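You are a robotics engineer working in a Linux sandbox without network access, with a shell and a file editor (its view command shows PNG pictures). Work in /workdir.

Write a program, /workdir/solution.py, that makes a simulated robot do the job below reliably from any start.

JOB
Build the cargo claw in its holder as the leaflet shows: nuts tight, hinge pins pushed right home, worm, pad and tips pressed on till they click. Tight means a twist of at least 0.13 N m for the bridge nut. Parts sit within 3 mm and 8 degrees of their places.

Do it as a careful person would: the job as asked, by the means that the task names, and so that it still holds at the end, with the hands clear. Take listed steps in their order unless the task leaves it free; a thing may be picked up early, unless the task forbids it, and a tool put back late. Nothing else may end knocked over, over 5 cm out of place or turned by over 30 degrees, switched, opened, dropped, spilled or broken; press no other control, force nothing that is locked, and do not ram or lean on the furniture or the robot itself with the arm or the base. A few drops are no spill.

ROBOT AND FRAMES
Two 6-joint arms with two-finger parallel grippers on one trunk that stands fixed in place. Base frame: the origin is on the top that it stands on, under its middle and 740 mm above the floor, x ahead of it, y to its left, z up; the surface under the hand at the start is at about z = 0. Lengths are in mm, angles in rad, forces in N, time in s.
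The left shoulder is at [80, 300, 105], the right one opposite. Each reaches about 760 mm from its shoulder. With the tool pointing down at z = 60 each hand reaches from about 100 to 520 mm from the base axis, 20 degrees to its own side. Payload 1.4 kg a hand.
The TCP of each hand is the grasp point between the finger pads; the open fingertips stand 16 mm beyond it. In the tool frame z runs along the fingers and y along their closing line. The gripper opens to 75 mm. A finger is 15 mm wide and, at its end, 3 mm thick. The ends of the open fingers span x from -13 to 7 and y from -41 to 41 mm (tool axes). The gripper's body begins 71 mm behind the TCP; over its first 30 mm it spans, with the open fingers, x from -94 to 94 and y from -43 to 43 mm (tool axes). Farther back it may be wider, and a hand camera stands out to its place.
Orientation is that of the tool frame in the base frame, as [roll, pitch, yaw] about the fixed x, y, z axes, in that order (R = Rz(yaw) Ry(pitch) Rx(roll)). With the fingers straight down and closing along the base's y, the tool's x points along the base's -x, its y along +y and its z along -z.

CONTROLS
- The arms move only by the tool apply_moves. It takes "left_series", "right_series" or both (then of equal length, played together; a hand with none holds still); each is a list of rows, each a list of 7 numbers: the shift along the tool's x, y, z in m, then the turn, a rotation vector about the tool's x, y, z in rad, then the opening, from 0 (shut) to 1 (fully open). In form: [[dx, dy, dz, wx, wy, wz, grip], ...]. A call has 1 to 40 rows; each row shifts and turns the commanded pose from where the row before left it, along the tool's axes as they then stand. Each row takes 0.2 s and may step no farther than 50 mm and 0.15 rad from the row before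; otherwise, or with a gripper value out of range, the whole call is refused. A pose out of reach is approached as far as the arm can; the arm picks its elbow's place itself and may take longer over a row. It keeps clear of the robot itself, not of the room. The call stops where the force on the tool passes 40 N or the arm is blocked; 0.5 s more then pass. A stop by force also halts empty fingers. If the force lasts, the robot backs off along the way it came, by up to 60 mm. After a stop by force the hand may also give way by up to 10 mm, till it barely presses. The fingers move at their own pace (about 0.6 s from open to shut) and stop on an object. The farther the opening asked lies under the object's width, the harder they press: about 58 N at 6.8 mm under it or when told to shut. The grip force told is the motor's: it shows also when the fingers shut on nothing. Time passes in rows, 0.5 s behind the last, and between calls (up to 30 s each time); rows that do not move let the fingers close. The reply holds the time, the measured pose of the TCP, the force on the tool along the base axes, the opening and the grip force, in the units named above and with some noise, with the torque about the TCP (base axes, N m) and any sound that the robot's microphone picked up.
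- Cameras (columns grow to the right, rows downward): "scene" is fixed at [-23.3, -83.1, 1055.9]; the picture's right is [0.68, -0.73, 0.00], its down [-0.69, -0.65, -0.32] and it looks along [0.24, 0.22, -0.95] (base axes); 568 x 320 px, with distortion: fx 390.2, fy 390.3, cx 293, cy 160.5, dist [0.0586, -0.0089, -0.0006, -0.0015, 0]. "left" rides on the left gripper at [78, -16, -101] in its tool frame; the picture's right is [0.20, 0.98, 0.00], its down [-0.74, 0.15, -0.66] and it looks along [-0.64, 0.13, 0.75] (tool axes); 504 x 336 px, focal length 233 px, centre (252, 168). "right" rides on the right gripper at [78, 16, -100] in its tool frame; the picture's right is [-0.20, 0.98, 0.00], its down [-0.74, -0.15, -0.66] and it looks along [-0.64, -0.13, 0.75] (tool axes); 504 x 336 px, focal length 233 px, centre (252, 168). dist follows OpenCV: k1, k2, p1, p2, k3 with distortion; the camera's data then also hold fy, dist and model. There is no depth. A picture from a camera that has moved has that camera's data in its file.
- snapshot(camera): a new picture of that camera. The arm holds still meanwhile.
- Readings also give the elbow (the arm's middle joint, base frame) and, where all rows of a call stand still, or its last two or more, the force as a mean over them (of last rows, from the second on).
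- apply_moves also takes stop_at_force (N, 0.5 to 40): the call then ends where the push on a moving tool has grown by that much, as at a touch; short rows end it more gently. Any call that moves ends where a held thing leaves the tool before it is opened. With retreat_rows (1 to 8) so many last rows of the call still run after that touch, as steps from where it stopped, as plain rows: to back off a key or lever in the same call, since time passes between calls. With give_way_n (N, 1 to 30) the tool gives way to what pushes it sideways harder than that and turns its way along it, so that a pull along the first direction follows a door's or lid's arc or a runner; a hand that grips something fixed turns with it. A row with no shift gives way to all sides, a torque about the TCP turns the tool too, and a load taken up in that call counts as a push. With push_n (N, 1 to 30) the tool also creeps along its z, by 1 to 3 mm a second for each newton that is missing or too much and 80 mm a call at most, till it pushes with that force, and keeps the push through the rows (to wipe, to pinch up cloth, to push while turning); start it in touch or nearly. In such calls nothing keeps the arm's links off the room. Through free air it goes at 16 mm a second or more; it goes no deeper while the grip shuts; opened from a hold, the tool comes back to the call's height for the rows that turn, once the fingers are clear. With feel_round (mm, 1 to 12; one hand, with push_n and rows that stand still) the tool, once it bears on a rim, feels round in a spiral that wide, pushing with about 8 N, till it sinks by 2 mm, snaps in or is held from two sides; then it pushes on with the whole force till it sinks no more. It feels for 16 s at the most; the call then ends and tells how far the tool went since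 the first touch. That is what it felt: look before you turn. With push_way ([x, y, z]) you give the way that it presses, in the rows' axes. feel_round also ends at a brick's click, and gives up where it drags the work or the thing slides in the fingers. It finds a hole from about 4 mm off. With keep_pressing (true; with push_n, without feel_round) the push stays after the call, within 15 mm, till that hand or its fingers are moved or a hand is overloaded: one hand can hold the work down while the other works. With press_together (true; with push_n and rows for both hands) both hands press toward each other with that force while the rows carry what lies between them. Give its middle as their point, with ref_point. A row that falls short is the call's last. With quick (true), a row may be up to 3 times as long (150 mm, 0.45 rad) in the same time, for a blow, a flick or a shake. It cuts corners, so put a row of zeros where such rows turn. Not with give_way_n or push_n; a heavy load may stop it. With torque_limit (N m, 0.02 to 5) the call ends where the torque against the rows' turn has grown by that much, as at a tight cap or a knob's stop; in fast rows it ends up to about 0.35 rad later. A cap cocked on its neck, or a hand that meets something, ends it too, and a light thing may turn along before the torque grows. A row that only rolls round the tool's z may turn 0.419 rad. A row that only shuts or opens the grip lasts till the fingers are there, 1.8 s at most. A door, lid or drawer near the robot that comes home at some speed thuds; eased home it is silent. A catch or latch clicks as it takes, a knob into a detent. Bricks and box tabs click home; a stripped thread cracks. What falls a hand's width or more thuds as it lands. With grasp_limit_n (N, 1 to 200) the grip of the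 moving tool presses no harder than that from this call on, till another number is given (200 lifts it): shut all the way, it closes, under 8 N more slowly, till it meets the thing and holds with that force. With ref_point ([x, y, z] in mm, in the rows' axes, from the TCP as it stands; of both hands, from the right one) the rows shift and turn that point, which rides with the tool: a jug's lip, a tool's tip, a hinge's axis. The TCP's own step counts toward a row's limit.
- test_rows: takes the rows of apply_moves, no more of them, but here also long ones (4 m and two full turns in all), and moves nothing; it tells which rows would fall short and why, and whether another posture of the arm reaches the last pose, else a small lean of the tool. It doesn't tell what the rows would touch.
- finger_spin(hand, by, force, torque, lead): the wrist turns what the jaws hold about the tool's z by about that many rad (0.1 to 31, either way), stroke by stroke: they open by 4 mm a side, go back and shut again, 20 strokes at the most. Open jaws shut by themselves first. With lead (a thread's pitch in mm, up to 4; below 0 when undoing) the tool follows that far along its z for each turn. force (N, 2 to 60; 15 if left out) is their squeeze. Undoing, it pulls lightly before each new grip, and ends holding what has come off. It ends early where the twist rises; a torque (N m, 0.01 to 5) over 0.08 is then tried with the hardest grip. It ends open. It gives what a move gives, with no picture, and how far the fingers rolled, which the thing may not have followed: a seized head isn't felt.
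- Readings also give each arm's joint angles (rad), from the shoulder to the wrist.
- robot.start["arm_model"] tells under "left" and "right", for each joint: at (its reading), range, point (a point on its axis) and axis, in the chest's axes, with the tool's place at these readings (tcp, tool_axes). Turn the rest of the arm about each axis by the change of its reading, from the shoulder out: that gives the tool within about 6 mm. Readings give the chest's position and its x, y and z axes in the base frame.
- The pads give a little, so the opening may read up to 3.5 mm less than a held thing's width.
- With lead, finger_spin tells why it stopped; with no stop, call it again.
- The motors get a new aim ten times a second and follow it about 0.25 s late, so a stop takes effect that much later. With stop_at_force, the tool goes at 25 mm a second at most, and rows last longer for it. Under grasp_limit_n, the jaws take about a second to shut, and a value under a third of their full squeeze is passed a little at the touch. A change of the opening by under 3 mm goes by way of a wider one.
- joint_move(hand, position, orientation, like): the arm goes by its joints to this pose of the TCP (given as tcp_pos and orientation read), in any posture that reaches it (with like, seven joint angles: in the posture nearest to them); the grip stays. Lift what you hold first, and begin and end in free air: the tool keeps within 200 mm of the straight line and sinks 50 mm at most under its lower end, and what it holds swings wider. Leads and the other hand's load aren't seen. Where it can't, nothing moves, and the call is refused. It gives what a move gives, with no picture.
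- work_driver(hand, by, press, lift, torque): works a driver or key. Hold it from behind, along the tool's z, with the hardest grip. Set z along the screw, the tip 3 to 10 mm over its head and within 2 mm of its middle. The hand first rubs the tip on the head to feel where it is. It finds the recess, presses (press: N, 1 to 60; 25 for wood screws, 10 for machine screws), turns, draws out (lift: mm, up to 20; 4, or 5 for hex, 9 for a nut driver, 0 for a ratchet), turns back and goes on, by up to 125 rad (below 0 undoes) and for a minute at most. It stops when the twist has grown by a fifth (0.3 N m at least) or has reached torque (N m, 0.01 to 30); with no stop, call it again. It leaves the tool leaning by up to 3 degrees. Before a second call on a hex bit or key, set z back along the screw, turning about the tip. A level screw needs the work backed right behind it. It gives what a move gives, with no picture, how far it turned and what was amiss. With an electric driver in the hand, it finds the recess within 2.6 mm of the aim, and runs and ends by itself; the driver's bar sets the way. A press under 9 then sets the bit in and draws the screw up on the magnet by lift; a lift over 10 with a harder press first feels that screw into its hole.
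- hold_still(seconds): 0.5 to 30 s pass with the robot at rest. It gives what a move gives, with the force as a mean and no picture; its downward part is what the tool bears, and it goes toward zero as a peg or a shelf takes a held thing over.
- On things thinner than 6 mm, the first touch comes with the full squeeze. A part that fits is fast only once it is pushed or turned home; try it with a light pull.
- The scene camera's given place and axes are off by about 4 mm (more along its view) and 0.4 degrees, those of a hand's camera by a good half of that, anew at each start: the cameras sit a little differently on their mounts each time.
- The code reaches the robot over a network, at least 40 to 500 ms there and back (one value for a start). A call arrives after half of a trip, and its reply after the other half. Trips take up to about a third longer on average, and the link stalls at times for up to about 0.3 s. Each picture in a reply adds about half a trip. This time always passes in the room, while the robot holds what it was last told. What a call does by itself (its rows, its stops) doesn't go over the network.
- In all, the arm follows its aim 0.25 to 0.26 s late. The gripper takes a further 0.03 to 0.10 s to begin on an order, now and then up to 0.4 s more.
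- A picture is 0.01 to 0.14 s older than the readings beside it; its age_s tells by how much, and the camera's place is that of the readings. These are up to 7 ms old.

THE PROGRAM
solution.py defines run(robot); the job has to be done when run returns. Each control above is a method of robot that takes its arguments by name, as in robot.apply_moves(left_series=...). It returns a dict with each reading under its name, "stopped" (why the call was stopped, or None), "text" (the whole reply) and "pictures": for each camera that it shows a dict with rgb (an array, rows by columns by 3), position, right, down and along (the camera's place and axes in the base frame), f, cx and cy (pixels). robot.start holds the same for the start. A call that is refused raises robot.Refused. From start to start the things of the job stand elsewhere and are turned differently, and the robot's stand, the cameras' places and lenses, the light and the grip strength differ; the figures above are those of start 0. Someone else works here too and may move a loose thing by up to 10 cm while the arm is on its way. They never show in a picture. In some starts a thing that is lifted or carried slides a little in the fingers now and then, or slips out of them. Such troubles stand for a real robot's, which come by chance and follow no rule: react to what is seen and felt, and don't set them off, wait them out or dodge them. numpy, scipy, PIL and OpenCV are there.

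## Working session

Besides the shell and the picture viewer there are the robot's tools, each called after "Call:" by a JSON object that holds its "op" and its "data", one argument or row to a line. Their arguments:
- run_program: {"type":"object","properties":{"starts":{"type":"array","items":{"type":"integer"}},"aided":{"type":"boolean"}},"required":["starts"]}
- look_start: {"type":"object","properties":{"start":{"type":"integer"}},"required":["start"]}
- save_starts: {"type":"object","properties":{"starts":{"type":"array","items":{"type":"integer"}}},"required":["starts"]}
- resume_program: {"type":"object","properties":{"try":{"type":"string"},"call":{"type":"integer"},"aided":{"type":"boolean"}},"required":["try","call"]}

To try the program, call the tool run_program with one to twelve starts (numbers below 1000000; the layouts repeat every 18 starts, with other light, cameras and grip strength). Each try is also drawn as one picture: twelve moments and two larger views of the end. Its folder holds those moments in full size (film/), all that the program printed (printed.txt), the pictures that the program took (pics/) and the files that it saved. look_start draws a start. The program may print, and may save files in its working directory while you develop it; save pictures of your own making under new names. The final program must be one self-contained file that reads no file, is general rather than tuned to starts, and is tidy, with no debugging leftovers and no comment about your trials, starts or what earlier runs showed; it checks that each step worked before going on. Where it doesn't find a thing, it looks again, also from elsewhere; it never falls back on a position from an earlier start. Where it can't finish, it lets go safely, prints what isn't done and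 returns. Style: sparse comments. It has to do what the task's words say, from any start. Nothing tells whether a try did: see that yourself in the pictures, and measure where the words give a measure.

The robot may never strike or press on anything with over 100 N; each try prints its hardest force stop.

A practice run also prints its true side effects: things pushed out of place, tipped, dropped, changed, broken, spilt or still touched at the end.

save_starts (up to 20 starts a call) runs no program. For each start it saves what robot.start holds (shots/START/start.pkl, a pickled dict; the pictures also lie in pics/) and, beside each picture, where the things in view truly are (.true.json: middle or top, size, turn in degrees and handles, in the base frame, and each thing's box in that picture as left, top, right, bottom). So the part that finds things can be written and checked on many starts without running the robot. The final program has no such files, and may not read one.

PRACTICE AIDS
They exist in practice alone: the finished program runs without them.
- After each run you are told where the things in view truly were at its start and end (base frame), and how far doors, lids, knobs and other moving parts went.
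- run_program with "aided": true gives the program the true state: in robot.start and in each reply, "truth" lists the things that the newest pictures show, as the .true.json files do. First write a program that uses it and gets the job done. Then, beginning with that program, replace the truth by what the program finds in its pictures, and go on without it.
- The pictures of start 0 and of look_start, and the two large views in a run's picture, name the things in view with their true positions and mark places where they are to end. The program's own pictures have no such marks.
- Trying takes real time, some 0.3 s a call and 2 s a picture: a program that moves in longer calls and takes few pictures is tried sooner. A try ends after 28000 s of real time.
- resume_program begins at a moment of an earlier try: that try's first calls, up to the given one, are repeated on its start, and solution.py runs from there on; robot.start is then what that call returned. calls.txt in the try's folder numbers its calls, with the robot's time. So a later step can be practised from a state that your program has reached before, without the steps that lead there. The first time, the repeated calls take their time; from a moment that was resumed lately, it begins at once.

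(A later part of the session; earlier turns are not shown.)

```bash
cd /workdir && cat src/h_bench.py st.py fake.py
```

```text
# ---------------------------------------------------------------- looking about

STANCES = np.array([turn_z(way) @ turn_y(-tilt) @ pointing(roll - way, 0) for tilt in (0, 15, 30, 45, 60)
                    for way in range(0, 360, 30 if tilt else 360) for roll in range(0, 360, 20)])
CELLS = np.moveaxis(np.mgrid[0:900:10, -1000:1000:10, 0:1][..., 0], 0, -1) + np.array([5.0, 5, 0])
NEAR, AJAR = 430, 12


class Bench:
    """The two arms, and what they know of the table."""

    def __init__(self, robot):
        self.robot, self.belief, self.rng = robot, Belief(), np.random.default_rng(1)
        self.arms = [Arm(robot, name, self.belief) for name in ("left", "right")]
        self.things, self.active, self.hands = [], None, self.arms
        self.seen, self.table, self.wood = np.zeros((3, *CELLS.shape[:2]), bool)
        sides = [arm.tool()[1, 3] for arm in self.arms]
        self.ends = [min(sides[1] - 90, -NEAR), max(sides[0] + 90, NEAR)]

    def all(self, kind):
        return [thing for thing in self.things if thing.kind is kind]

    def loose(self, kind):
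        return [thing for thing in self.all(kind) if thing.parent is None]

    def surroundings(self):
        """Solids that stand for the trunk, the arms' feet and all that has not been seen to be bare table."""
        solids = [rod(53, 0, 60), rod(42, 0, 105), box(-300, 24, -24, 24, 0, 1000)]
        solids += [rod(60, 0, 150, *arm.link.base[:2]) for arm in self.arms]
        solids += [box(-300, 900, -1000, self.ends[0], 0, 1000), box(-300, 900, self.ends[1], 1000, 0, 1000)]
        if not (self.all(HOLDER) and self.all(RACK)):
            solids.append(box(150, NEAR, -1000, 1000, 0, 112))
        elif len(self.all(FINGER)) < FINGER.count:
            solids.append(apply(self.all(RACK)[0].pose(), box(-36, 36, -98, 98, 0, 112)))
        free = self.table | (CELLS[..., 0] < NEAR)
        for thing in self.things:
            if thing.parent is None:
                V = apply(thing.pose(), thing.shape.V)[:, 1::-1] - CELLS[0, 0, 1::-1]
                free |= grown(cv2.fillConvexPoly(np.uint8(free) * 0, cv2.convexHull(np.int32(V / 10 + 0.5)), 1), 2)
        free = grown(grown(free, 4), -4)
        fronts = 10 * np.argmin(np.vstack([free[:, ::2] & free[:, 1::2], np.zeros(100, bool)]), axis=0)
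        for x, y in zip(fronts, range(-1000, 1000, 20)):
            # Behind the holder stands the leaflet, which leans back.
            leans = any(abs(y - holder.centre()[1]) < 220 for holder in self.all(HOLDER))
            steps = [(x + 0.55 * z, z + 20) for z in range(0, 241, 15)] if leans else [(x, 255)]
            solids += [box(front, 900, y, y + 20, 0, top) for front, top in steps]
        return solids

    def terrain(self, arm, without=None, ghosts=()):
        """What an arm must keep clear of, less one thing and with some (kind, pose) that are not there yet."""
        items = [(thing.kind, thing.pose()) for thing in self.things if thing not in (without, arm.held)] + list(ghosts)
        solids = [apply(T, V) for kind, T in items if kind is not FINGER for V, _ in kind.shape.solids]
        other = self.arms[arm is self.arms[0]]
        q = self.parked(other)
        links = other.link.points(q)[1:, None] + rod(45, -45, 0)[::3]
        solids += [apply(other.tool(q), hand_points(AJAR)), links.reshape(-1, 3)]
        return Terrain(self.surroundings() + solids, [T for kind, T in items if kind is FINGER])

    def load_points(self, arm, width):
        points = hand_points(width)[::2]
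        return np.vstack([points, apply(arm.held.local(), arm.held.kind.points)]) if arm.held else points

    def parked(self, arm):
        return np.array([0.15 * np.sign(arm.link.base[1]), -0.45, 1.25, 1.6, 0, 0])

    def use(self, arm):
        """Parks the arm that worked last, if it is not this one."""
        if self.active not in (None, arm):
            self.travel(self.active, self.parked(self.active), AJAR)
        if arm not in (None, self.active):
            arm.sync(arm.q)
        self.active = arm

    def travel(self, arm, goal, opening=None):
        self.use(arm)
        terrain, points = self.terrain(arm), self.load_points(arm, max(arm.width, opening or 0))
        legs = terrain.route(arm, goal, points, self.rng)
        if not legs:
            # The hand may stand closer to something than a route is allowed to come.
            back = arm.line(moved(arm.tool(), 20 * unit(UP - arm.tool()[:3, 2])))
            if arm.link.room(back).min() > -0.03 and terrain.around(arm, arm.q[None], points)[0] < 5:
                arm.follow(back, 35)
            legs = terrain.route(arm, goal, points, self.rng)
        if not legs:
            raise Setback("there is no free way")
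        log("  travel", arm.name, [float(c) for _, c in legs])  #dev
        for k, (q, clear) in enumerate(legs):
            late = k == 0 and len(legs) > 1 and clear < 20
            if not arm.follow([q], np.interp(clear, [2.5, 20], [70, 220]), None if late else opening, 0):
                raise Setback("the arm was stopped on its way")
        arm.sync(arm.aim)

    def wake(self):
        """Raises both hands, and lets each camera learn its mount from the sight of its jaws."""
        for arm in self.arms:
            rise = arm.link.solve(moved(arm.link.pose(arm.q), 70 * UP))
            parked = self.parked(arm)
            arm.follow([arm.within_limits(rise), np.r_[rise[0], parked[1:]]], rest=0)
            arm.follow([parked], rest=4)
            for opening in (arm.WIDEST, 40, AJAR):
                arm.wait(2, opening)
                View(arm, self.things).measure_jaws()

    def look(self, arm):
        """Takes a picture and learns what it shows of the table."""
        view = View(arm, self.things)
        view.study()
        eye = view.arm.camera()[0]
        P = apply(inv(eye), CELLS.reshape(-1, 3)).reshape(CELLS.shape)
        uv, covered, far = view.pic.project(P), view.covered(), norm(P, axis=2)
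        shown = view.pic.inside(uv) & (P[..., 2] > 0) & (far < 1.75 * eye[2, 3])
        u, v = np.round(uv[shown]).astype(int).T
        self.table[shown] |= ~covered[v, u] & (view.pic.tints[v, u] == 0)
        self.wood[shown] |= grown(RACK.key[view.pic.tints] & ~covered, -2)[v, u]
        if view.sure() == bool(self.all(HOLDER)):
            plain = ~grown(view.covered(()), 12)[v, u] & view.pic.inside(uv[shown], 18)
            self.seen[shown] |= plain & (far[shown] < 470) & (far[shown] > 1.05 * eye[2, 3])
        rows = CELLS[0, self.table[:60].sum(0) > 8, 1].tolist()
        self.ends = [min([self.ends[0], *rows]), max([self.ends[1], *rows])]
        return view

    def look_at(self, point, distance, arms=None, unlike=()):
        """Looks at a point from above, if possible not from the directions in unlike. Returns the view, or None."""
        choices = []
        for arm in arms or self.hands:
            spot = apply(arm.lens, distance * unit([0, -0.2, 1]))
            poses = frame(STANCES[:, :3, :3], point - STANCES[:, :3, :3] @ spot)
            Q = arm.joints_for(poses)
            keep = arm.link.room(Q) > 0.08
            keep[keep] = self.terrain(arm).around(arm, Q[keep], self.load_points(arm, arm.width), 3) >= 20
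            for q, eye in zip(Q[keep], poses[keep] @ arm.lens):
                sight = unit(point - eye[:3, 3])
                cost = (angle(sight, -UP) / 30) ** 2 + 0.5 * norm((q - arm.q) * [1, 1, 1, 1, 1, 0.5]) + abs(q[4]) / 2
                cost += 1.5 * (arm is not self.active) + sum(max(0, 4 - angle(sight, old) / 10) for old in unlike)
                choices.append((cost, arm, q, sight))
        if not choices:
            return None
        _, arm, q, sight = min(choices, key=lambda choice: choice[0])
        self.travel(arm, q, None if arm.held else AJAR)
        view = self.look(arm)
        view.sight = sight
        return view

    def search(self, centre, done, looks=40):
        """Looks over the unseen table, outward from centre, until done()."""
        reach, off = np.min([norm(CELLS - arm.link.base, axis=2) for arm in self.hands], 0), norm((CELLS - centre)[..., :2], axis=2)
        within = (reach < 640) & (reach > 90) & (norm(CELLS, axis=2) > 60) & (CELLS[..., 0] < 640) & (off < 700)
        aimed = np.zeros_like(self.seen)
        while looks and not done():
            wanted = ~self.seen * (CELLS[..., 1] > self.ends[0] - 60) * (CELLS[..., 1] < self.ends[1] + 60)
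            wanted = within / (1 + (off / 300) ** 2) * (wanted + 30 * self.wood * (not self.all(RACK)))
            gain = cv2.GaussianBlur(wanted, (0, 0), 8, borderType=cv2.BORDER_CONSTANT) * (wanted > 0) * ~aimed
            if gain.max() < 0.004:
                return
            spot = CELLS.reshape(-1, 3)[gain.argmax()]
            aimed |= norm(CELLS - spot, axis=2) < 70
            view = any(self.look_at(spot, distance) for distance in (310, 400, 230))
            log("search", spot, view, "%.3f" % gain.max(), len(self.things))  #dev
            looks -= view

    def look_round(self, point, distances, arms=None, done=lambda: False):
        """Looks at a point from one side after another, until done(). Returns the number of looks."""
        sights = []
        for distance in distances:
            view = None if done() else self.look_at(point, distance, arms, sights)
            sights += [view.sight] if view else []
        return len(sights)

    def survey(self):
        """Finds the holder and the rack, gauges both arms on the holder, then finds the parts."""
        for _ in range(2):
            self.seen[:] = False
            self.search(np.array([300.0, 0, 0]), lambda: self.all(HOLDER) and self.all(RACK))
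        if not (self.all(HOLDER) and self.all(RACK)):
            raise Setback("the holder or the rack was not found")
        self.holder, self.rack = self.all(HOLDER)[0], self.all(RACK)[0]
        self.hands = [arm for arm in sorted(self.arms, key=lambda arm: arm is not self.active)
                      if self.look_round(self.holder.centre(), (200, 260, 200), [arm]) > 1]
        self.look_round(self.rack.centre(), (290, 250, 330, 290), done=lambda: len(self.all(FINGER)) == FINGER.count)
        self.search(self.holder.centre(), lambda: all(len(self.all(kind)) >= kind.count for kind in PARTS))
"static feasibility of seats per layout"
from fake import *
import fake
def staged(n,upto):
    B=setup(n); got={}
    class Stop(Exception): pass
    def fill(seats):
        k=seats[0].kind
        if k is upto: got['s']=seats; raise Stop()
        for s,p in zip(seats,B.loose(k)): p.put(s.parent,moved(s.T,-UP*(s.sinks+4.8*(k is NUT))),s.play); s.part,p.seat=p,s
        return [s.part for s in seats]
    B.fill=fill; B.attempt=lambda *a:None
    try: B.build_drive(); B.build_fingers()
    except Stop: pass
    return B,got['s']
def puts(B,seat,seats=()):
    k=seat.kind; o=[]
    for arm in B.arms:
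        t=B.terrain(arm,None,[(k,s.pose()) for s in seats if s is not seat]); best=(np.inf,)
        for w in np.unique(k.widths):
            m=k.widths==w; S=B.stances(arm,t,k,seat.pose(),seat.turns,k.grips[m],w+LOOSE,-seat.way()*(seat.entry+HOVER))
            c=np.array([s.cost for s in S]); g=(1.5*c+k.costs[m]).argmin(); best=min(best,(c[g],np.isfinite(c).sum()))
        o.append('%.1f/%d'%best if len(best)>1 else '-')
    return ','.join(o)
if __name__=='__main__':
    K=KINDS[sys.argv[1]]
    for n in map(int,sys.argv[2].split(',')):
        B,seats=staged(n,K); print(n,B.holder.pose()[:2,3].round(),B.rack.pose()[:2,3].round(),B.ends,'  '.join(puts(B,s) for s in seats),'| with others','  '.join(puts(B,s,seats) for s in seats))
"offline check of planning logic: perfect arm, no pictures"
import lib
from lib import *
import traceback,resource
RNG=np.random.default_rng(0)
class Sim:
    class Refused(Exception): pass
    def __init__(s,n): s.start=Fake(n).start; s.clock=0; s.truth=None; s.calls=0
    def test_rows(s,**k): return dict(text='every row is in reach')
CUR=dict(seat=None,stop=0,nut=0)
def fake_send(a,aims,opening=None,**o):
    a.opening=a.opening if opening is None else opening
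    aims=a.spaced(aims); a.robot.clock+=0.2*len(aims)+0.8; a.clock=a.robot.clock; a.aim=aims[-1]; a.note(a.link.pose(a.aim)); a.force=np.zeros(3); a.moment=np.zeros(3)
    seat=CUR['seat']
    if a.held and seat:
        off=B.offset(a.held,seat)
        if norm(off[:2])<12:
            if off[2]>CUR['stop']+1.5 and CUR.get('hit'): CUR.update(stop=0,hit=False)
            if off[2]<CUR['stop']:
                a.note(a.link.pose(a.joints_for(moved(a.tool(),seat.way()*(off[2]-CUR['stop']))))); a.force=-5*seat.way(); CUR['hit']=True
                if CUR['stop']==0 and seat.clicks: a.clicks+=1
    if a.opening==0:
        a.width=B.mv.width-1
        if not a.held:
            CUR['nut']+=len(aims)
            if CUR['nut']>290: a.moment[2]=0.3
    else: a.width=a.opening
    a.squeeze=58*(a.opening==0)
    return True
class F: shown=1; good=True; score=.8; surprise=0; alike=True; change=np.zeros(6)
class FV:
    def __init__(s,arm,things): s.arm=arm; arm.robot.clock+=0.5
    def measure(s,t,*a,**k): FITS.append((t,F)); return F
    def sees(s,*a): return True
    def fit(s,*a): return F
    def take(s,*a): pass
def push(a,f,p,rows=3): a.send([a.joints_for(moved(a.tool(),unit(f)*1.2))]*4)
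Arm.push=push; Arm.strain_for=lambda a,*k:np.zeros(6)
Arm.send=fake_send; Arm.shut=lambda a,n=0:a.wait(2,0); Arm.sync=lambda a,q:None; Arm.lead=lambda a,c,q:0*c
lib.View=FV; lib.show=lambda *a:None; Bench.look=lambda b,arm:FV(arm,[])
KEEP=("MOVE","SETBACK","TIGHTEN")+tuple(sys.argv[2:])
lib.log=lambda *a:print(*a) if str(a[0]).startswith(KEEP) else None
oa=Handler.approach
def approach(b,m,o): b.mv=m; CUR.update(seat=None,nut=0); oa(b,m,o)
Handler.approach=approach
oc=Handler.carry
def carry(b,arm,seat): CUR['seat']=None; s=oc(b,arm,seat); CUR.update(seat=seat,stop=(seat.gate.depth if seat.gate else 0)*(RNG.random()<0.3),hit=False); return s
Handler.carry=carry
L=pickle.load(open('/workdir/layouts.pkl','rb'))
def setup(n):
    global B
    B=Job(Sim(n)); things,B.table,e=L[n]; B.ends=[min(e[0],-430),max(e[1],430)]; B.seen[:]=True
    for a in B.arms: a.lens=inv(a.link.pose(a.q))@camera_pose(B.robot.start['pictures'][a.name]); a.read=lambda r:None; a.send([B.parked(a)],12)
    for k,T in things: B.things.append(Thing(B.belief,KINDS[k],T,spread(1,1)))
    B.holder,B.rack=B.all(HOLDER)[0],B.all(RACK)[0]
    B.belief.P*=0.003
    return B
if __name__=='__main__':
  for n in map(int,sys.argv[1].split(',')):
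    print('=====',n); t0=time.time(); setup(n)
    try: B.build_drive(); B.build_fingers(); B.finish()
    except Exception: print(traceback.format_exc()[-900:])
    print('clock',B.robot.clock,'cpu',time.time()-t0,'rss',resource.getrusage(0).ru_maxrss/1000)
```

```bash
cd /workdir && cat src/d_arm.py
```

```text
# ---------------------------------------------------------------- the arms

class Setback(Exception):
    """A step went wrong in a way that a fresh look and another try may mend."""


class Belief:
    """Mean and covariance of all the small unknowns: the arms' errors and the poses of things."""

    def __init__(self):
        self.x, self.P = np.zeros(0), np.zeros((0, 0))

    def add(self, mean, sd):
        first = len(self.x)
        self.x = np.r_[self.x, np.ones(6) * mean]
        self.P = np.pad(self.P, (0, 6))
        self.P[first:, first:] = np.diag((np.ones(6) * sd) ** 2)
        return slice(first, first + 6)

    def reset(self, block, cov):
        self.x[block] = self.P[block] = self.P[:, block] = 0
        self.P[block, block] = cov

    def fade(self, block, keep, sd):
        self.x[block] *= keep
        self.P[block] *= keep
        self.P[:, block] *= keep
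        self.P[block, block] += np.diag(sd ** 2) * (1 - keep ** 2)

    def loosen(self, block, cov):
        self.P[block, block] += cov

    def tie(self, block, H):
        """Adds H @ x to a block."""
        F = np.eye(len(self.x))
        F[block] += H
        self.x, self.P = F @ self.x, F @ self.P @ F.T

    def learn(self, h, change, sd):
        """Takes in one reading, which puts h @ x higher by change."""
        gain = self.P @ h / (h @ self.P @ h + sd ** 2)
        self.x += gain * change
        self.P -= np.outer(gain, h @ self.P)

    def absorb(self, H, before, change, after):
        """Takes in that H @ x has moved by change and its covariance has shrunk from before to after."""
        K = np.linalg.solve(before, H @ self.P).T
        self.x += K @ change
        self.P -= K @ (before - after) @ K.T
        self.P = (self.P + self.P.T) / 2


class Linkage:
    """An arm's kinematics. Its angles are heading, shoulder, elbow, wrist pitch, wrist tilt and roll."""

    def __init__(self, model, chest):
        real = [i for i, (low, high) in enumerate(model["range"]) if high > low]
        at, span, P, A = (np.array(model[k], float)[real] for k in ("at", "range", "point", "axis"))
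        P += chest
        tool = frame(Rotation.from_matrix(np.array(model["tool_axes"]).T).as_matrix(), np.add(model["tcp"], chest))
        wrist = P[5] + unit(A[5]) * ((P[4] - P[5]) @ unit(A[5]))
        ahead = np.cross(A[1], UP)
        self.base = P[0] * [1, 1, 0]
        plane = (np.array([P[1], P[2], P[3], wrist]) - self.base) @ np.array([ahead, UP]).T
        self.shoulder, self.lengths = plane[0], norm(np.diff(plane, axis=0), axis=1)
        self.wrist = apply(inv(tool), wrist)
        now = self.solve(tool)
        signs = np.sign((self.chain(now)[2] * A).sum(1))
        self.limits = np.sort(now[:, None] + signs[:, None] * (span - at[:, None]))
        self.limits[2, 0] = 0.12

    def points(self, q):
        """Shoulder, elbow, wrist pitch joint and wrist, for one set of angles or many."""
        pitch = np.cumsum(q[..., 1:4], axis=-1)
        steps = np.stack([np.sin(pitch), np.cos(pitch)], -1) * self.lengths[:, None]
        r, z = np.moveaxis(self.shoulder + np.cumsum(np.insert(steps, 0, 0, axis=-2), axis=-2), -1, 0)
        return self.base + np.stack([r * np.cos(q[..., :1]), r * np.sin(q[..., :1]), z], -1)

    def pose(self, q):
        R = spin(2, q[..., 0]) @ spin(1, q[..., 1:4].sum(-1)) @ spin(0, q[..., 4]) @ spin(2, q[..., 5])
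        return frame(R, self.points(q)[..., 3, :] - R @ self.wrist)

    def chain(self, q):
        """The tool's pose, and a point and the axis of each joint."""
        T, P, M = self.pose(q), self.points(q), spin(2, q[0]) @ spin(1, q[1:4].sum())
        return T, np.vstack([self.base, P, P[3]]), np.array([UP, M[:, 1], M[:, 1], M[:, 1], M[:, 0], T[:3, 2]])

    def solve(self, T):
        """Angles for one or many tool poses; nan where the arm is too short."""
        R = T[..., :3, :3]
        W = T[..., :3, 3] + R @ self.wrist - self.base
        heading = np.arctan2(W[..., 1], W[..., 0])
        c, s = np.cos(heading)[..., None], np.sin(heading)[..., None]
        ahead, side = c * R[..., 0, :] + s * R[..., 1, :], c * R[..., 1, :] - s * R[..., 0, :]
        pitch = np.arctan2(ahead[..., 2], R[..., 2, 2]) % (2 * np.pi)
        r = np.hypot(W[..., 0], W[..., 1]) - self.shoulder[0] - self.lengths[2] * np.sin(pitch)
        z = W[..., 2] - self.shoulder[1] - self.lengths[2] * np.cos(pitch)
        a, b = self.lengths[:2]
        bend = (r * r + z * z - a * a - b * b) / (2 * a * b)
        elbow = np.arccos(np.where(abs(bend) < 1, bend, np.nan))
        shoulder = np.arctan2(r, z) - np.arctan2(b * np.sin(elbow), a + b * np.cos(elbow))
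        return np.stack([heading, shoulder, elbow, pitch - shoulder - elbow, -np.arcsin(np.clip(side[..., 2], -1, 1)),
                         np.arctan2(side[..., 0], side[..., 1])], -1)

    def room(self, q):
        """How far the angles keep from the joints' ends."""
        return np.nan_to_num(np.minimum(q - self.limits[:, 0], self.limits[:, 1] - q).min(-1), nan=-1)

    @staticmethod
    def load(q):
        """Rough torques of the arm's own weight, in N m."""
        upper, fore, hand = np.moveaxis(np.sin(np.cumsum(q[..., 1:4], axis=-1)), -1, 0)
        wrist = hand * (1.0 + 0.5 * np.cos(q[..., 4]))
        tilt = 0.5 * np.sin(q[..., 4]) * np.cos(q[..., 1:4].sum(-1))
        return np.stack([0 * tilt, 8.6 * upper + 5.2 * fore + wrist, 5.2 * fore + wrist, wrist, tilt, 0 * tilt], -1)


def camera_pose(data):
    axes = np.array([data["right"], data["down"], data["along"]]).T
    return frame(Rotation.from_matrix(axes).as_matrix(), data["position"])


def leeway(way, across, along, tilt, roll):
    """Weights that make one unit of each of these errors of a pose, given in mm and degrees."""
    weight, A = np.zeros((6, 6)), np.outer(way, way)
    weight[:3, :3], weight[3:, 3:] = (np.eye(3) - A) / across + A / along, np.degrees((np.eye(3) - A) / tilt + A / roll)
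    return weight


class Arm:
    """One arm: where it truly is, and how to move it in spite of its soft, sticky joints."""

    DRIFT = np.array([1.5, 1.5, 2, 3, 3, 3]) / 1000
    FLEX = np.array([1, 1.35, 2, 6, 14, 10]) / 1000
    FRICTION = np.array([[5.5, 4.5, 18, 13, 11, 10], [4.7, 8.5, 10, 13, 10, 9]]) / 1000
    FRICTION_PER_LOAD = np.array([[0, 2.3, 0, 0, 0, 0], [0, 1.2, 0, 0, 0, 0]]) / 1000
    SCATTER = np.array([1.5, 2.4, 2.6, 1.9, 1.6, 2]) / 1000
    JITTER = 0.0007
    HOME = shift(338, 0, 115) @ turn_y(180)
    STIFFNESS = np.array([80, 80, 80, 10, 10, 10])
    WIDEST = 75.0

    def __init__(self, robot, name, belief):
        self.robot, self.name, self.belief = robot, name, belief
        self.link = Linkage(robot.start["arm_model"][name], np.array(robot.start["chest position"], float))
        self.offset = belief.add(np.array([0, 0, 10, 14, 0, 0]) / 1000, np.array([25, 12, 15, 30, 32, 30]) / 1000)
        self.play = belief.add(np.array([-3, -1, -0.5, -1.5, -2, -3]) / 1000, np.array([1, 0.7, 0.7, 1.5, 1.5, 2]) / 1000)
        self.sag = belief.add(np.array([0, 0.3, 0, 6, 14, 0]) / 1000, np.array([0, 0.7, 0.9, 2, 4, 0]) / 1000)
        self.drift, self.flex, self.strain = belief.add(0, self.DRIFT), belief.add(0, self.FLEX / 2), np.zeros(6)
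        self.jitter = belief.add(0, self.JITTER)
        self.stand = belief.add(0, np.array([1, 1, 1.5, 0.004, 0.005, 0.001]))
        self.mount = belief.add(0, np.array([1.8, 1.8, 3, 0.005, 0.005, 0.005]))
        self.way, self.q, self.held = np.zeros(6), self.link.solve(moved(self.HOME, self.link.base)), None
        # The readings are zeroed at the home pose: there the joints' errors leave the TCP in place.
        T, G = self.place()
        G[:, self.stand] = G[:, self.drift] = G[:, self.jitter] = 0
        belief.tie(self.stand, np.vstack([skew(T[:3, 3]) @ G[3:] - G[:3], 0 * G[3:]]))
        self.q, self.trim = None, np.zeros((2, 6))
        self.read(robot.start)
        self.aim, self.opening, self.clicks, self.refuge = self.q.copy(), self.width, 0, None
        self.lens = None

    def read(self, reply):
        get = lambda key: np.array(reply[f"{self.name}_{key}"], float)
        self.note(frame(Rotation.from_euler("xyz", get("orientation")).as_matrix(), get("tcp_pos")))
        self.width, self.force, self.moment = float(get("grip_width")), get("contact_force"), get("moment")
        self.squeeze, self.clock = float(get("finger_force")), reply["clock"]
        strain = self.jacobian(self.tool()[:3, 3]).T @ np.r_[self.force / 1000, self.moment] * np.clip(norm(self.force) / 1.5 - 1.6, 0, 1)
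        self.belief.fade(self.flex, np.exp(-norm(strain - self.strain)), self.FLEX / 2)
        self.strain = strain

    def note(self, T):
        q = self.link.solve(T)
        if self.q is not None:
            self.way = np.clip(self.way + (q - self.q) * (abs(q - self.q) > 0.002) / 0.004, -1, 1)
            self.belief.fade(self.drift, np.exp(-norm(q - self.q) / 0.5), self.DRIFT)
            self.belief.fade(self.jitter, np.exp(-norm(q - self.q) / 0.001), np.full(6, self.JITTER))
        self.q = q

    def bend(self, q):
        """How far the links stand from the readings q when the tool touches nothing."""
        x = self.belief.x
        return x[self.offset] + x[self.drift] + x[self.jitter] + x[self.play] * self.way + x[self.sag] * self.link.load(q)

    def true_angles(self):
        return self.q + self.bend(self.q) + (self.FLEX + self.belief.x[self.flex]) * self.strain

    def footing(self):
        return shift(*self.link.base) @ twist(self.belief.x[self.stand]) @ shift(*-self.link.base)

    def tool(self, q=None):
        return self.footing() @ self.link.pose(self.true_angles() if q is None else q + self.bend(q))

    def joints_for(self, T):
        """The readings at which the tool truly has the pose, or the poses, T."""
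        q = self.link.solve(inv(self.footing()) @ T)
        return q - self.bend(q)

    def lens_pose(self):
        return self.lens @ twist(self.belief.x[self.mount])

    def place(self):
        """The tool's pose, and its world twist per change of the belief."""
        T, P, A = self.link.chain(self.true_angles())
        J, G = np.vstack([np.cross(P, A).T, A.T]), np.zeros((6, len(self.belief.x)))
        G[:, self.offset] = G[:, self.drift] = G[:, self.jitter] = J
        G[:, self.play], G[:, self.sag] = J * self.way, J * self.link.load(self.q)
        G[:, self.flex] = J * self.strain
        G[:, self.stand] = adjoint(shift(*self.link.base))
        return self.footing() @ T, G

    def camera(self):
        T, G = self.place()
        C = T @ self.lens_pose()
        G[:, self.mount] = adjoint(C)
        return C, G

    def jacobian(self, point):
        """Shift of a point that rides with the tool, and turn of the tool, per turn of each joint."""
        _, P, A = self.link.chain(self.true_angles())
        return np.vstack([np.cross(A, apply(inv(self.footing()), point) - P).T, A.T])

    def hear(self, reply):
        self.clicks += bool(re.search("heard:.*(snap|click)", reply.get("text", "")))
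        if notes(reply.get("text", "")): log("    NOTE", self.name, notes(reply["text"]))  #dev
        return reply

    def snapshot(self):
        data = self.hear(self.robot.snapshot(camera=self.name))["pictures"][self.name]
        if self.lens is None:
            self.lens = inv(self.link.pose(self.q)) @ camera_pose(data)
        T = camera_pose(data) @ inv(self.lens)
        since = untwist(inv(self.link.pose(self.q)) @ T)
        if norm(since[:3]) > 1.3 or norm(since[3:]) > 0.005:
            log("    crept", since * [1, 1, 1, 1000, 1000, 1000])  #dev
            self.note(T)
        return Picture(data)

    def play_rows(self, rows, **options):
        reply = self.hear(self.robot.apply_moves(**{self.name + "_series": rows}, **options))
        self.read(reply)
        return not reply["stopped"] and "out of reach" not in reply["text"]

    def sync(self, q):
        """Sets the commanded pose outright; rows only step from it, and a stop of either arm changes it."""
        self.aim, T = self.within_limits(q), self.link.pose(self.within_limits(q))
        try:
            self.read(self.hear(self.robot.joint_move(hand=self.name, position=T[:3, 3].tolist(),
                                                      orientation=Rotation.from_matrix(T[:3, :3]).as_euler("xyz").tolist())))
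        except self.robot.Refused:
            log("    SYNC refused")  #dev
            pass

    def rows(self, aims, opening):
        poses = self.link.pose(np.array([self.aim, *aims]))
        steps = [untwist(inv(a) @ b) for a, b in zip(poses, poses[1:])]
        return [[*(s[:3] / 1000).tolist(), *s[3:].tolist(), float(np.clip(opening / self.WIDEST, 0, 1))] for s in steps]

    def spaced(self, aims):
        """The aims, with more between them where a row would be too long."""
        out = []
        for a, b in zip([self.aim, *aims], aims):
            step = untwist(inv(self.link.pose(a)) @ self.link.pose(b))
            n = int(max(norm(step[:3]) / 44, norm(step[3:]) / 0.147)) + 1
            out += [a + (b - a) * k / n for k in range(1, n + 1)]
        return out

    def send(self, aims, opening=None, **options):
        """Plays commanded angles as rows. Tells whether all of them ran."""
        self.opening = self.opening if opening is None else opening
        aims = self.spaced(aims)
        for first in range(0, len(aims), 40):
            part = aims[first:first + 40]
            if not self.play_rows(self.rows(part, self.opening), **options):
                self.sync(self.q)
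                return False
            self.aim = part[-1]
        return True

    def admits(self, T):
        """Whether the robot's own guard lets the tool come down to T, with some room for the aim's lead."""
        q = self.within_limits(self.joints_for(moved(T, 16 * unit((self.link.base - T[:3, 3]) * [1, 1, 0]))))
        above = np.r_[q[0], -0.2, 1.1, 1.6, q[4:]]
        rows = self.rows([*np.linspace(self.aim, above, 7)[1:], *np.linspace(above, q, 7)[1:]], self.opening)
        short = re.search(r"fall short: row ([\d, ]+)", self.robot.test_rows(**{self.name + "_series": rows})["text"])
        return not short or str(len(rows)) not in re.findall(r"\d+", short[1])

    def lead(self, change, q):
        """How far the aim must run ahead, against friction, for the joints to move by change at the angles q."""
        back, forth = (self.FRICTION[k] + self.trim[k] + self.FRICTION_PER_LOAD[k] * self.link.load(q) for k in (0, 1))
        return np.where(change > 0, forth, back) * np.tanh(change / 0.002)

    def within_limits(self, q):
        return np.clip(q, self.link.limits[:, 0] + 0.004, self.link.limits[:, 1] - 0.004)

    def resample(self, path, speed):
        """Angles along a path from here, one a row, at about speed mm/s and easing out."""
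        dense = [self.q]
        for q in path:
            n = int(abs(q - dense[-1]).max() / 0.04) + 1
            dense += list(dense[-1] + (q - dense[-1]) * np.arange(1, n + 1)[:, None] / n)
        poses = self.link.pose(np.array(dense))
        steps = [untwist(inv(a) @ b) for a, b in zip(poses, poses[1:])]
        time = np.cumsum([0] + [max(norm(s[:3]) / speed, norm(s[3:]) / min(0.62, speed / 150)) + 1e-6 for s in steps])
        n = int(time[-1] / 0.2 + 0.8) + 1
        pace = np.minimum(np.minimum(np.arange(1, n + 1), np.arange(n, 0, -1)) / 1.7, 1)
        at = np.cumsum(pace) / pace.sum() * time[-1]
        return np.array([np.interp(at, time, joint) for joint in np.transpose(dense)]).T

    def follow(self, path, speed=190, opening=None, rest=1):
        """Moves through a list of angles, as they will be read."""
        path = self.resample(path, speed)
        aims = list(self.within_limits(path + self.lead(np.diff(np.vstack([self.q, path]), axis=0), path)))
        return self.send(aims + aims[-1:] * rest, opening)

    def line(self, goal, start=None):
        """Angles along a straight line to a true tool pose."""
        start = self.tool() if start is None else start
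        step = untwist(inv(start) @ goal)
        n = int(norm(step[:3]) / 15 + norm(step[3:]) / 0.1) + 1
        return self.joints_for(np.array([start @ twist(step * k / n) for k in range(1, n + 1)]))

    def wait(self, rows=1, opening=None):
        return self.send([self.aim] * rows, opening)

    def shut(self, newtons=200):
        self.opening = 0
        self.play_rows(self.rows([self.aim] * 2, 0), grasp_limit_n=newtons)

    def strain_for(self, q, force, point, torque=0):
        """How far the aim must lie past the angles q for a point that rides with the tool to bear on something."""
        T, P, A = self.link.chain(q)
        return (np.cross(A, apply(T, point) - P) @ force / 1000 + A @ UP * torque) * (1 / self.STIFFNESS + self.FLEX)

    def push(self, force, point, rows=3):
        """Presses with a force at a point that rides with the tool and bears on something."""
        q = self.joints_for(self.tool())
        change = self.strain_for(q, force, point)
        aim = self.within_limits(q + change + self.lead(change / 10, q))
        return self.send([self.aim + (aim - self.aim) * k / rows for k in range(1, rows + 1)] + [aim])

    def sweep(self, poses, force, point, **options):
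        """Goes through true tool poses, one a row, while pressing with a force."""
        Q = self.joints_for(poses)
        aims = Q + self.lead(np.diff(np.vstack([self.q, Q]), axis=0), Q) + [self.strain_for(q, force, point) for q in Q]
        return self.send([*self.within_limits(aims), self.within_limits(aims[-1])], **options)

    def relax(self):
        """Takes the load off the tool."""
        q = self.joints_for(self.tool())
        aim = self.within_limits(q + 0.5 * self.lead(q - self.q, q))
        return self.send([(self.aim + aim) / 2, aim])

    def error(self, goal, point):
        """The shift of a point that rides with the tool, and the turn, that lead to a tool pose."""
        T = self.tool()
        return np.r_[apply(goal, point) - apply(T, point), rotvec(goal[:3, :3] @ T[:3, :3].T)]

    def choose(self, goal, point, weight):
        """The turns toward a tool pose of those joints that will get there most exactly."""
        error, J = weight @ self.error(goal, point), weight @ self.jacobian(apply(self.tool(), point))
        scatter, best = (J * J).sum(0) * self.SCATTER ** 2, (np.inf, None)
        for chosen in itertools.product((0, 1), repeat=6):
            part = J * chosen
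            change = np.linalg.solve(part.T @ part + 25 * np.eye(6), part.T @ error)
            cost = norm(error - J @ change) ** 2 + 0.8 * scatter @ chosen
            if any(chosen) and cost < best[0] and self.link.room(self.q + change) > 0.005:
                best = cost, change
        if best[1] is None:
            raise Setback("the arm cannot get there")
        return best[1]

    def creep(self, change, preload=0):
        """Turns some joints slowly. The others are held, against as much of a preload as their friction bears."""
        start = self.joints_for(self.tool())
        held = np.clip(preload, 0.6 * self.lead(-np.ones(6), start), 0.6 * self.lead(np.ones(6), start))
        lead, n = np.where(change == 0, held, self.lead(np.sign(change), start)), 2 + int(abs(change).max() / 0.02)
        aims = [start + 0.7 * lead] + [start + lead + change * min(k / n, 1) for k in range(1, n + 2)]
        if not self.send(list(self.within_limits(np.array(aims)))):
            raise Setback("the arm cannot get there")
        return self.q - start

    def nudge(self, goal, point, weight):
        """One correction toward a tool pose; what it falls short by tells of the joints' friction."""
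        change, free = self.choose(goal, point, weight), norm(self.force) < 3
        went = self.creep(change)
        if free and norm(self.force) < 3:
            self.trim[(change > 0) * 1, range(6)] += 0.4 * np.clip((change - went) * np.sign(change), -0.005, 0.005)
            self.trim = np.clip(0.98 * self.trim, -0.003, 0.006)
        log("      nudge", (change * 1000).round(1), (went * 1000).round(1))  #dev
        if free and norm(self.force) < 3 and abs(change - went)[:3].max() > 0.013:
            log("    DESYNC")  #dev
            self.sync(self.q)

    def settle(self, goal, point, weight, tries=3):
        for _ in range(tries):
            if norm(weight @ self.error(goal, point)) > 1:
                self.nudge(goal, point, weight)

    def advance(self, way, point, mm):
        """Moves a point that rides with the tool a short way, by few joints. Returns how far it went."""
        T = self.tool()
        change = self.choose(moved(T, 3 * way), point, leeway(way, 0.5, 0.5, 1.5, 1.5))
        change *= mm / max(way @ self.jacobian(apply(T, point))[:3] @ change, 1.5)
        went = self.creep(change, self.strain_for(self.q, 3 * way, point))
        log("      advance", (change * 1000).round(1), (went * 1000).round(1))  #dev
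        return way @ (apply(self.tool(), point) - apply(T, point))
```

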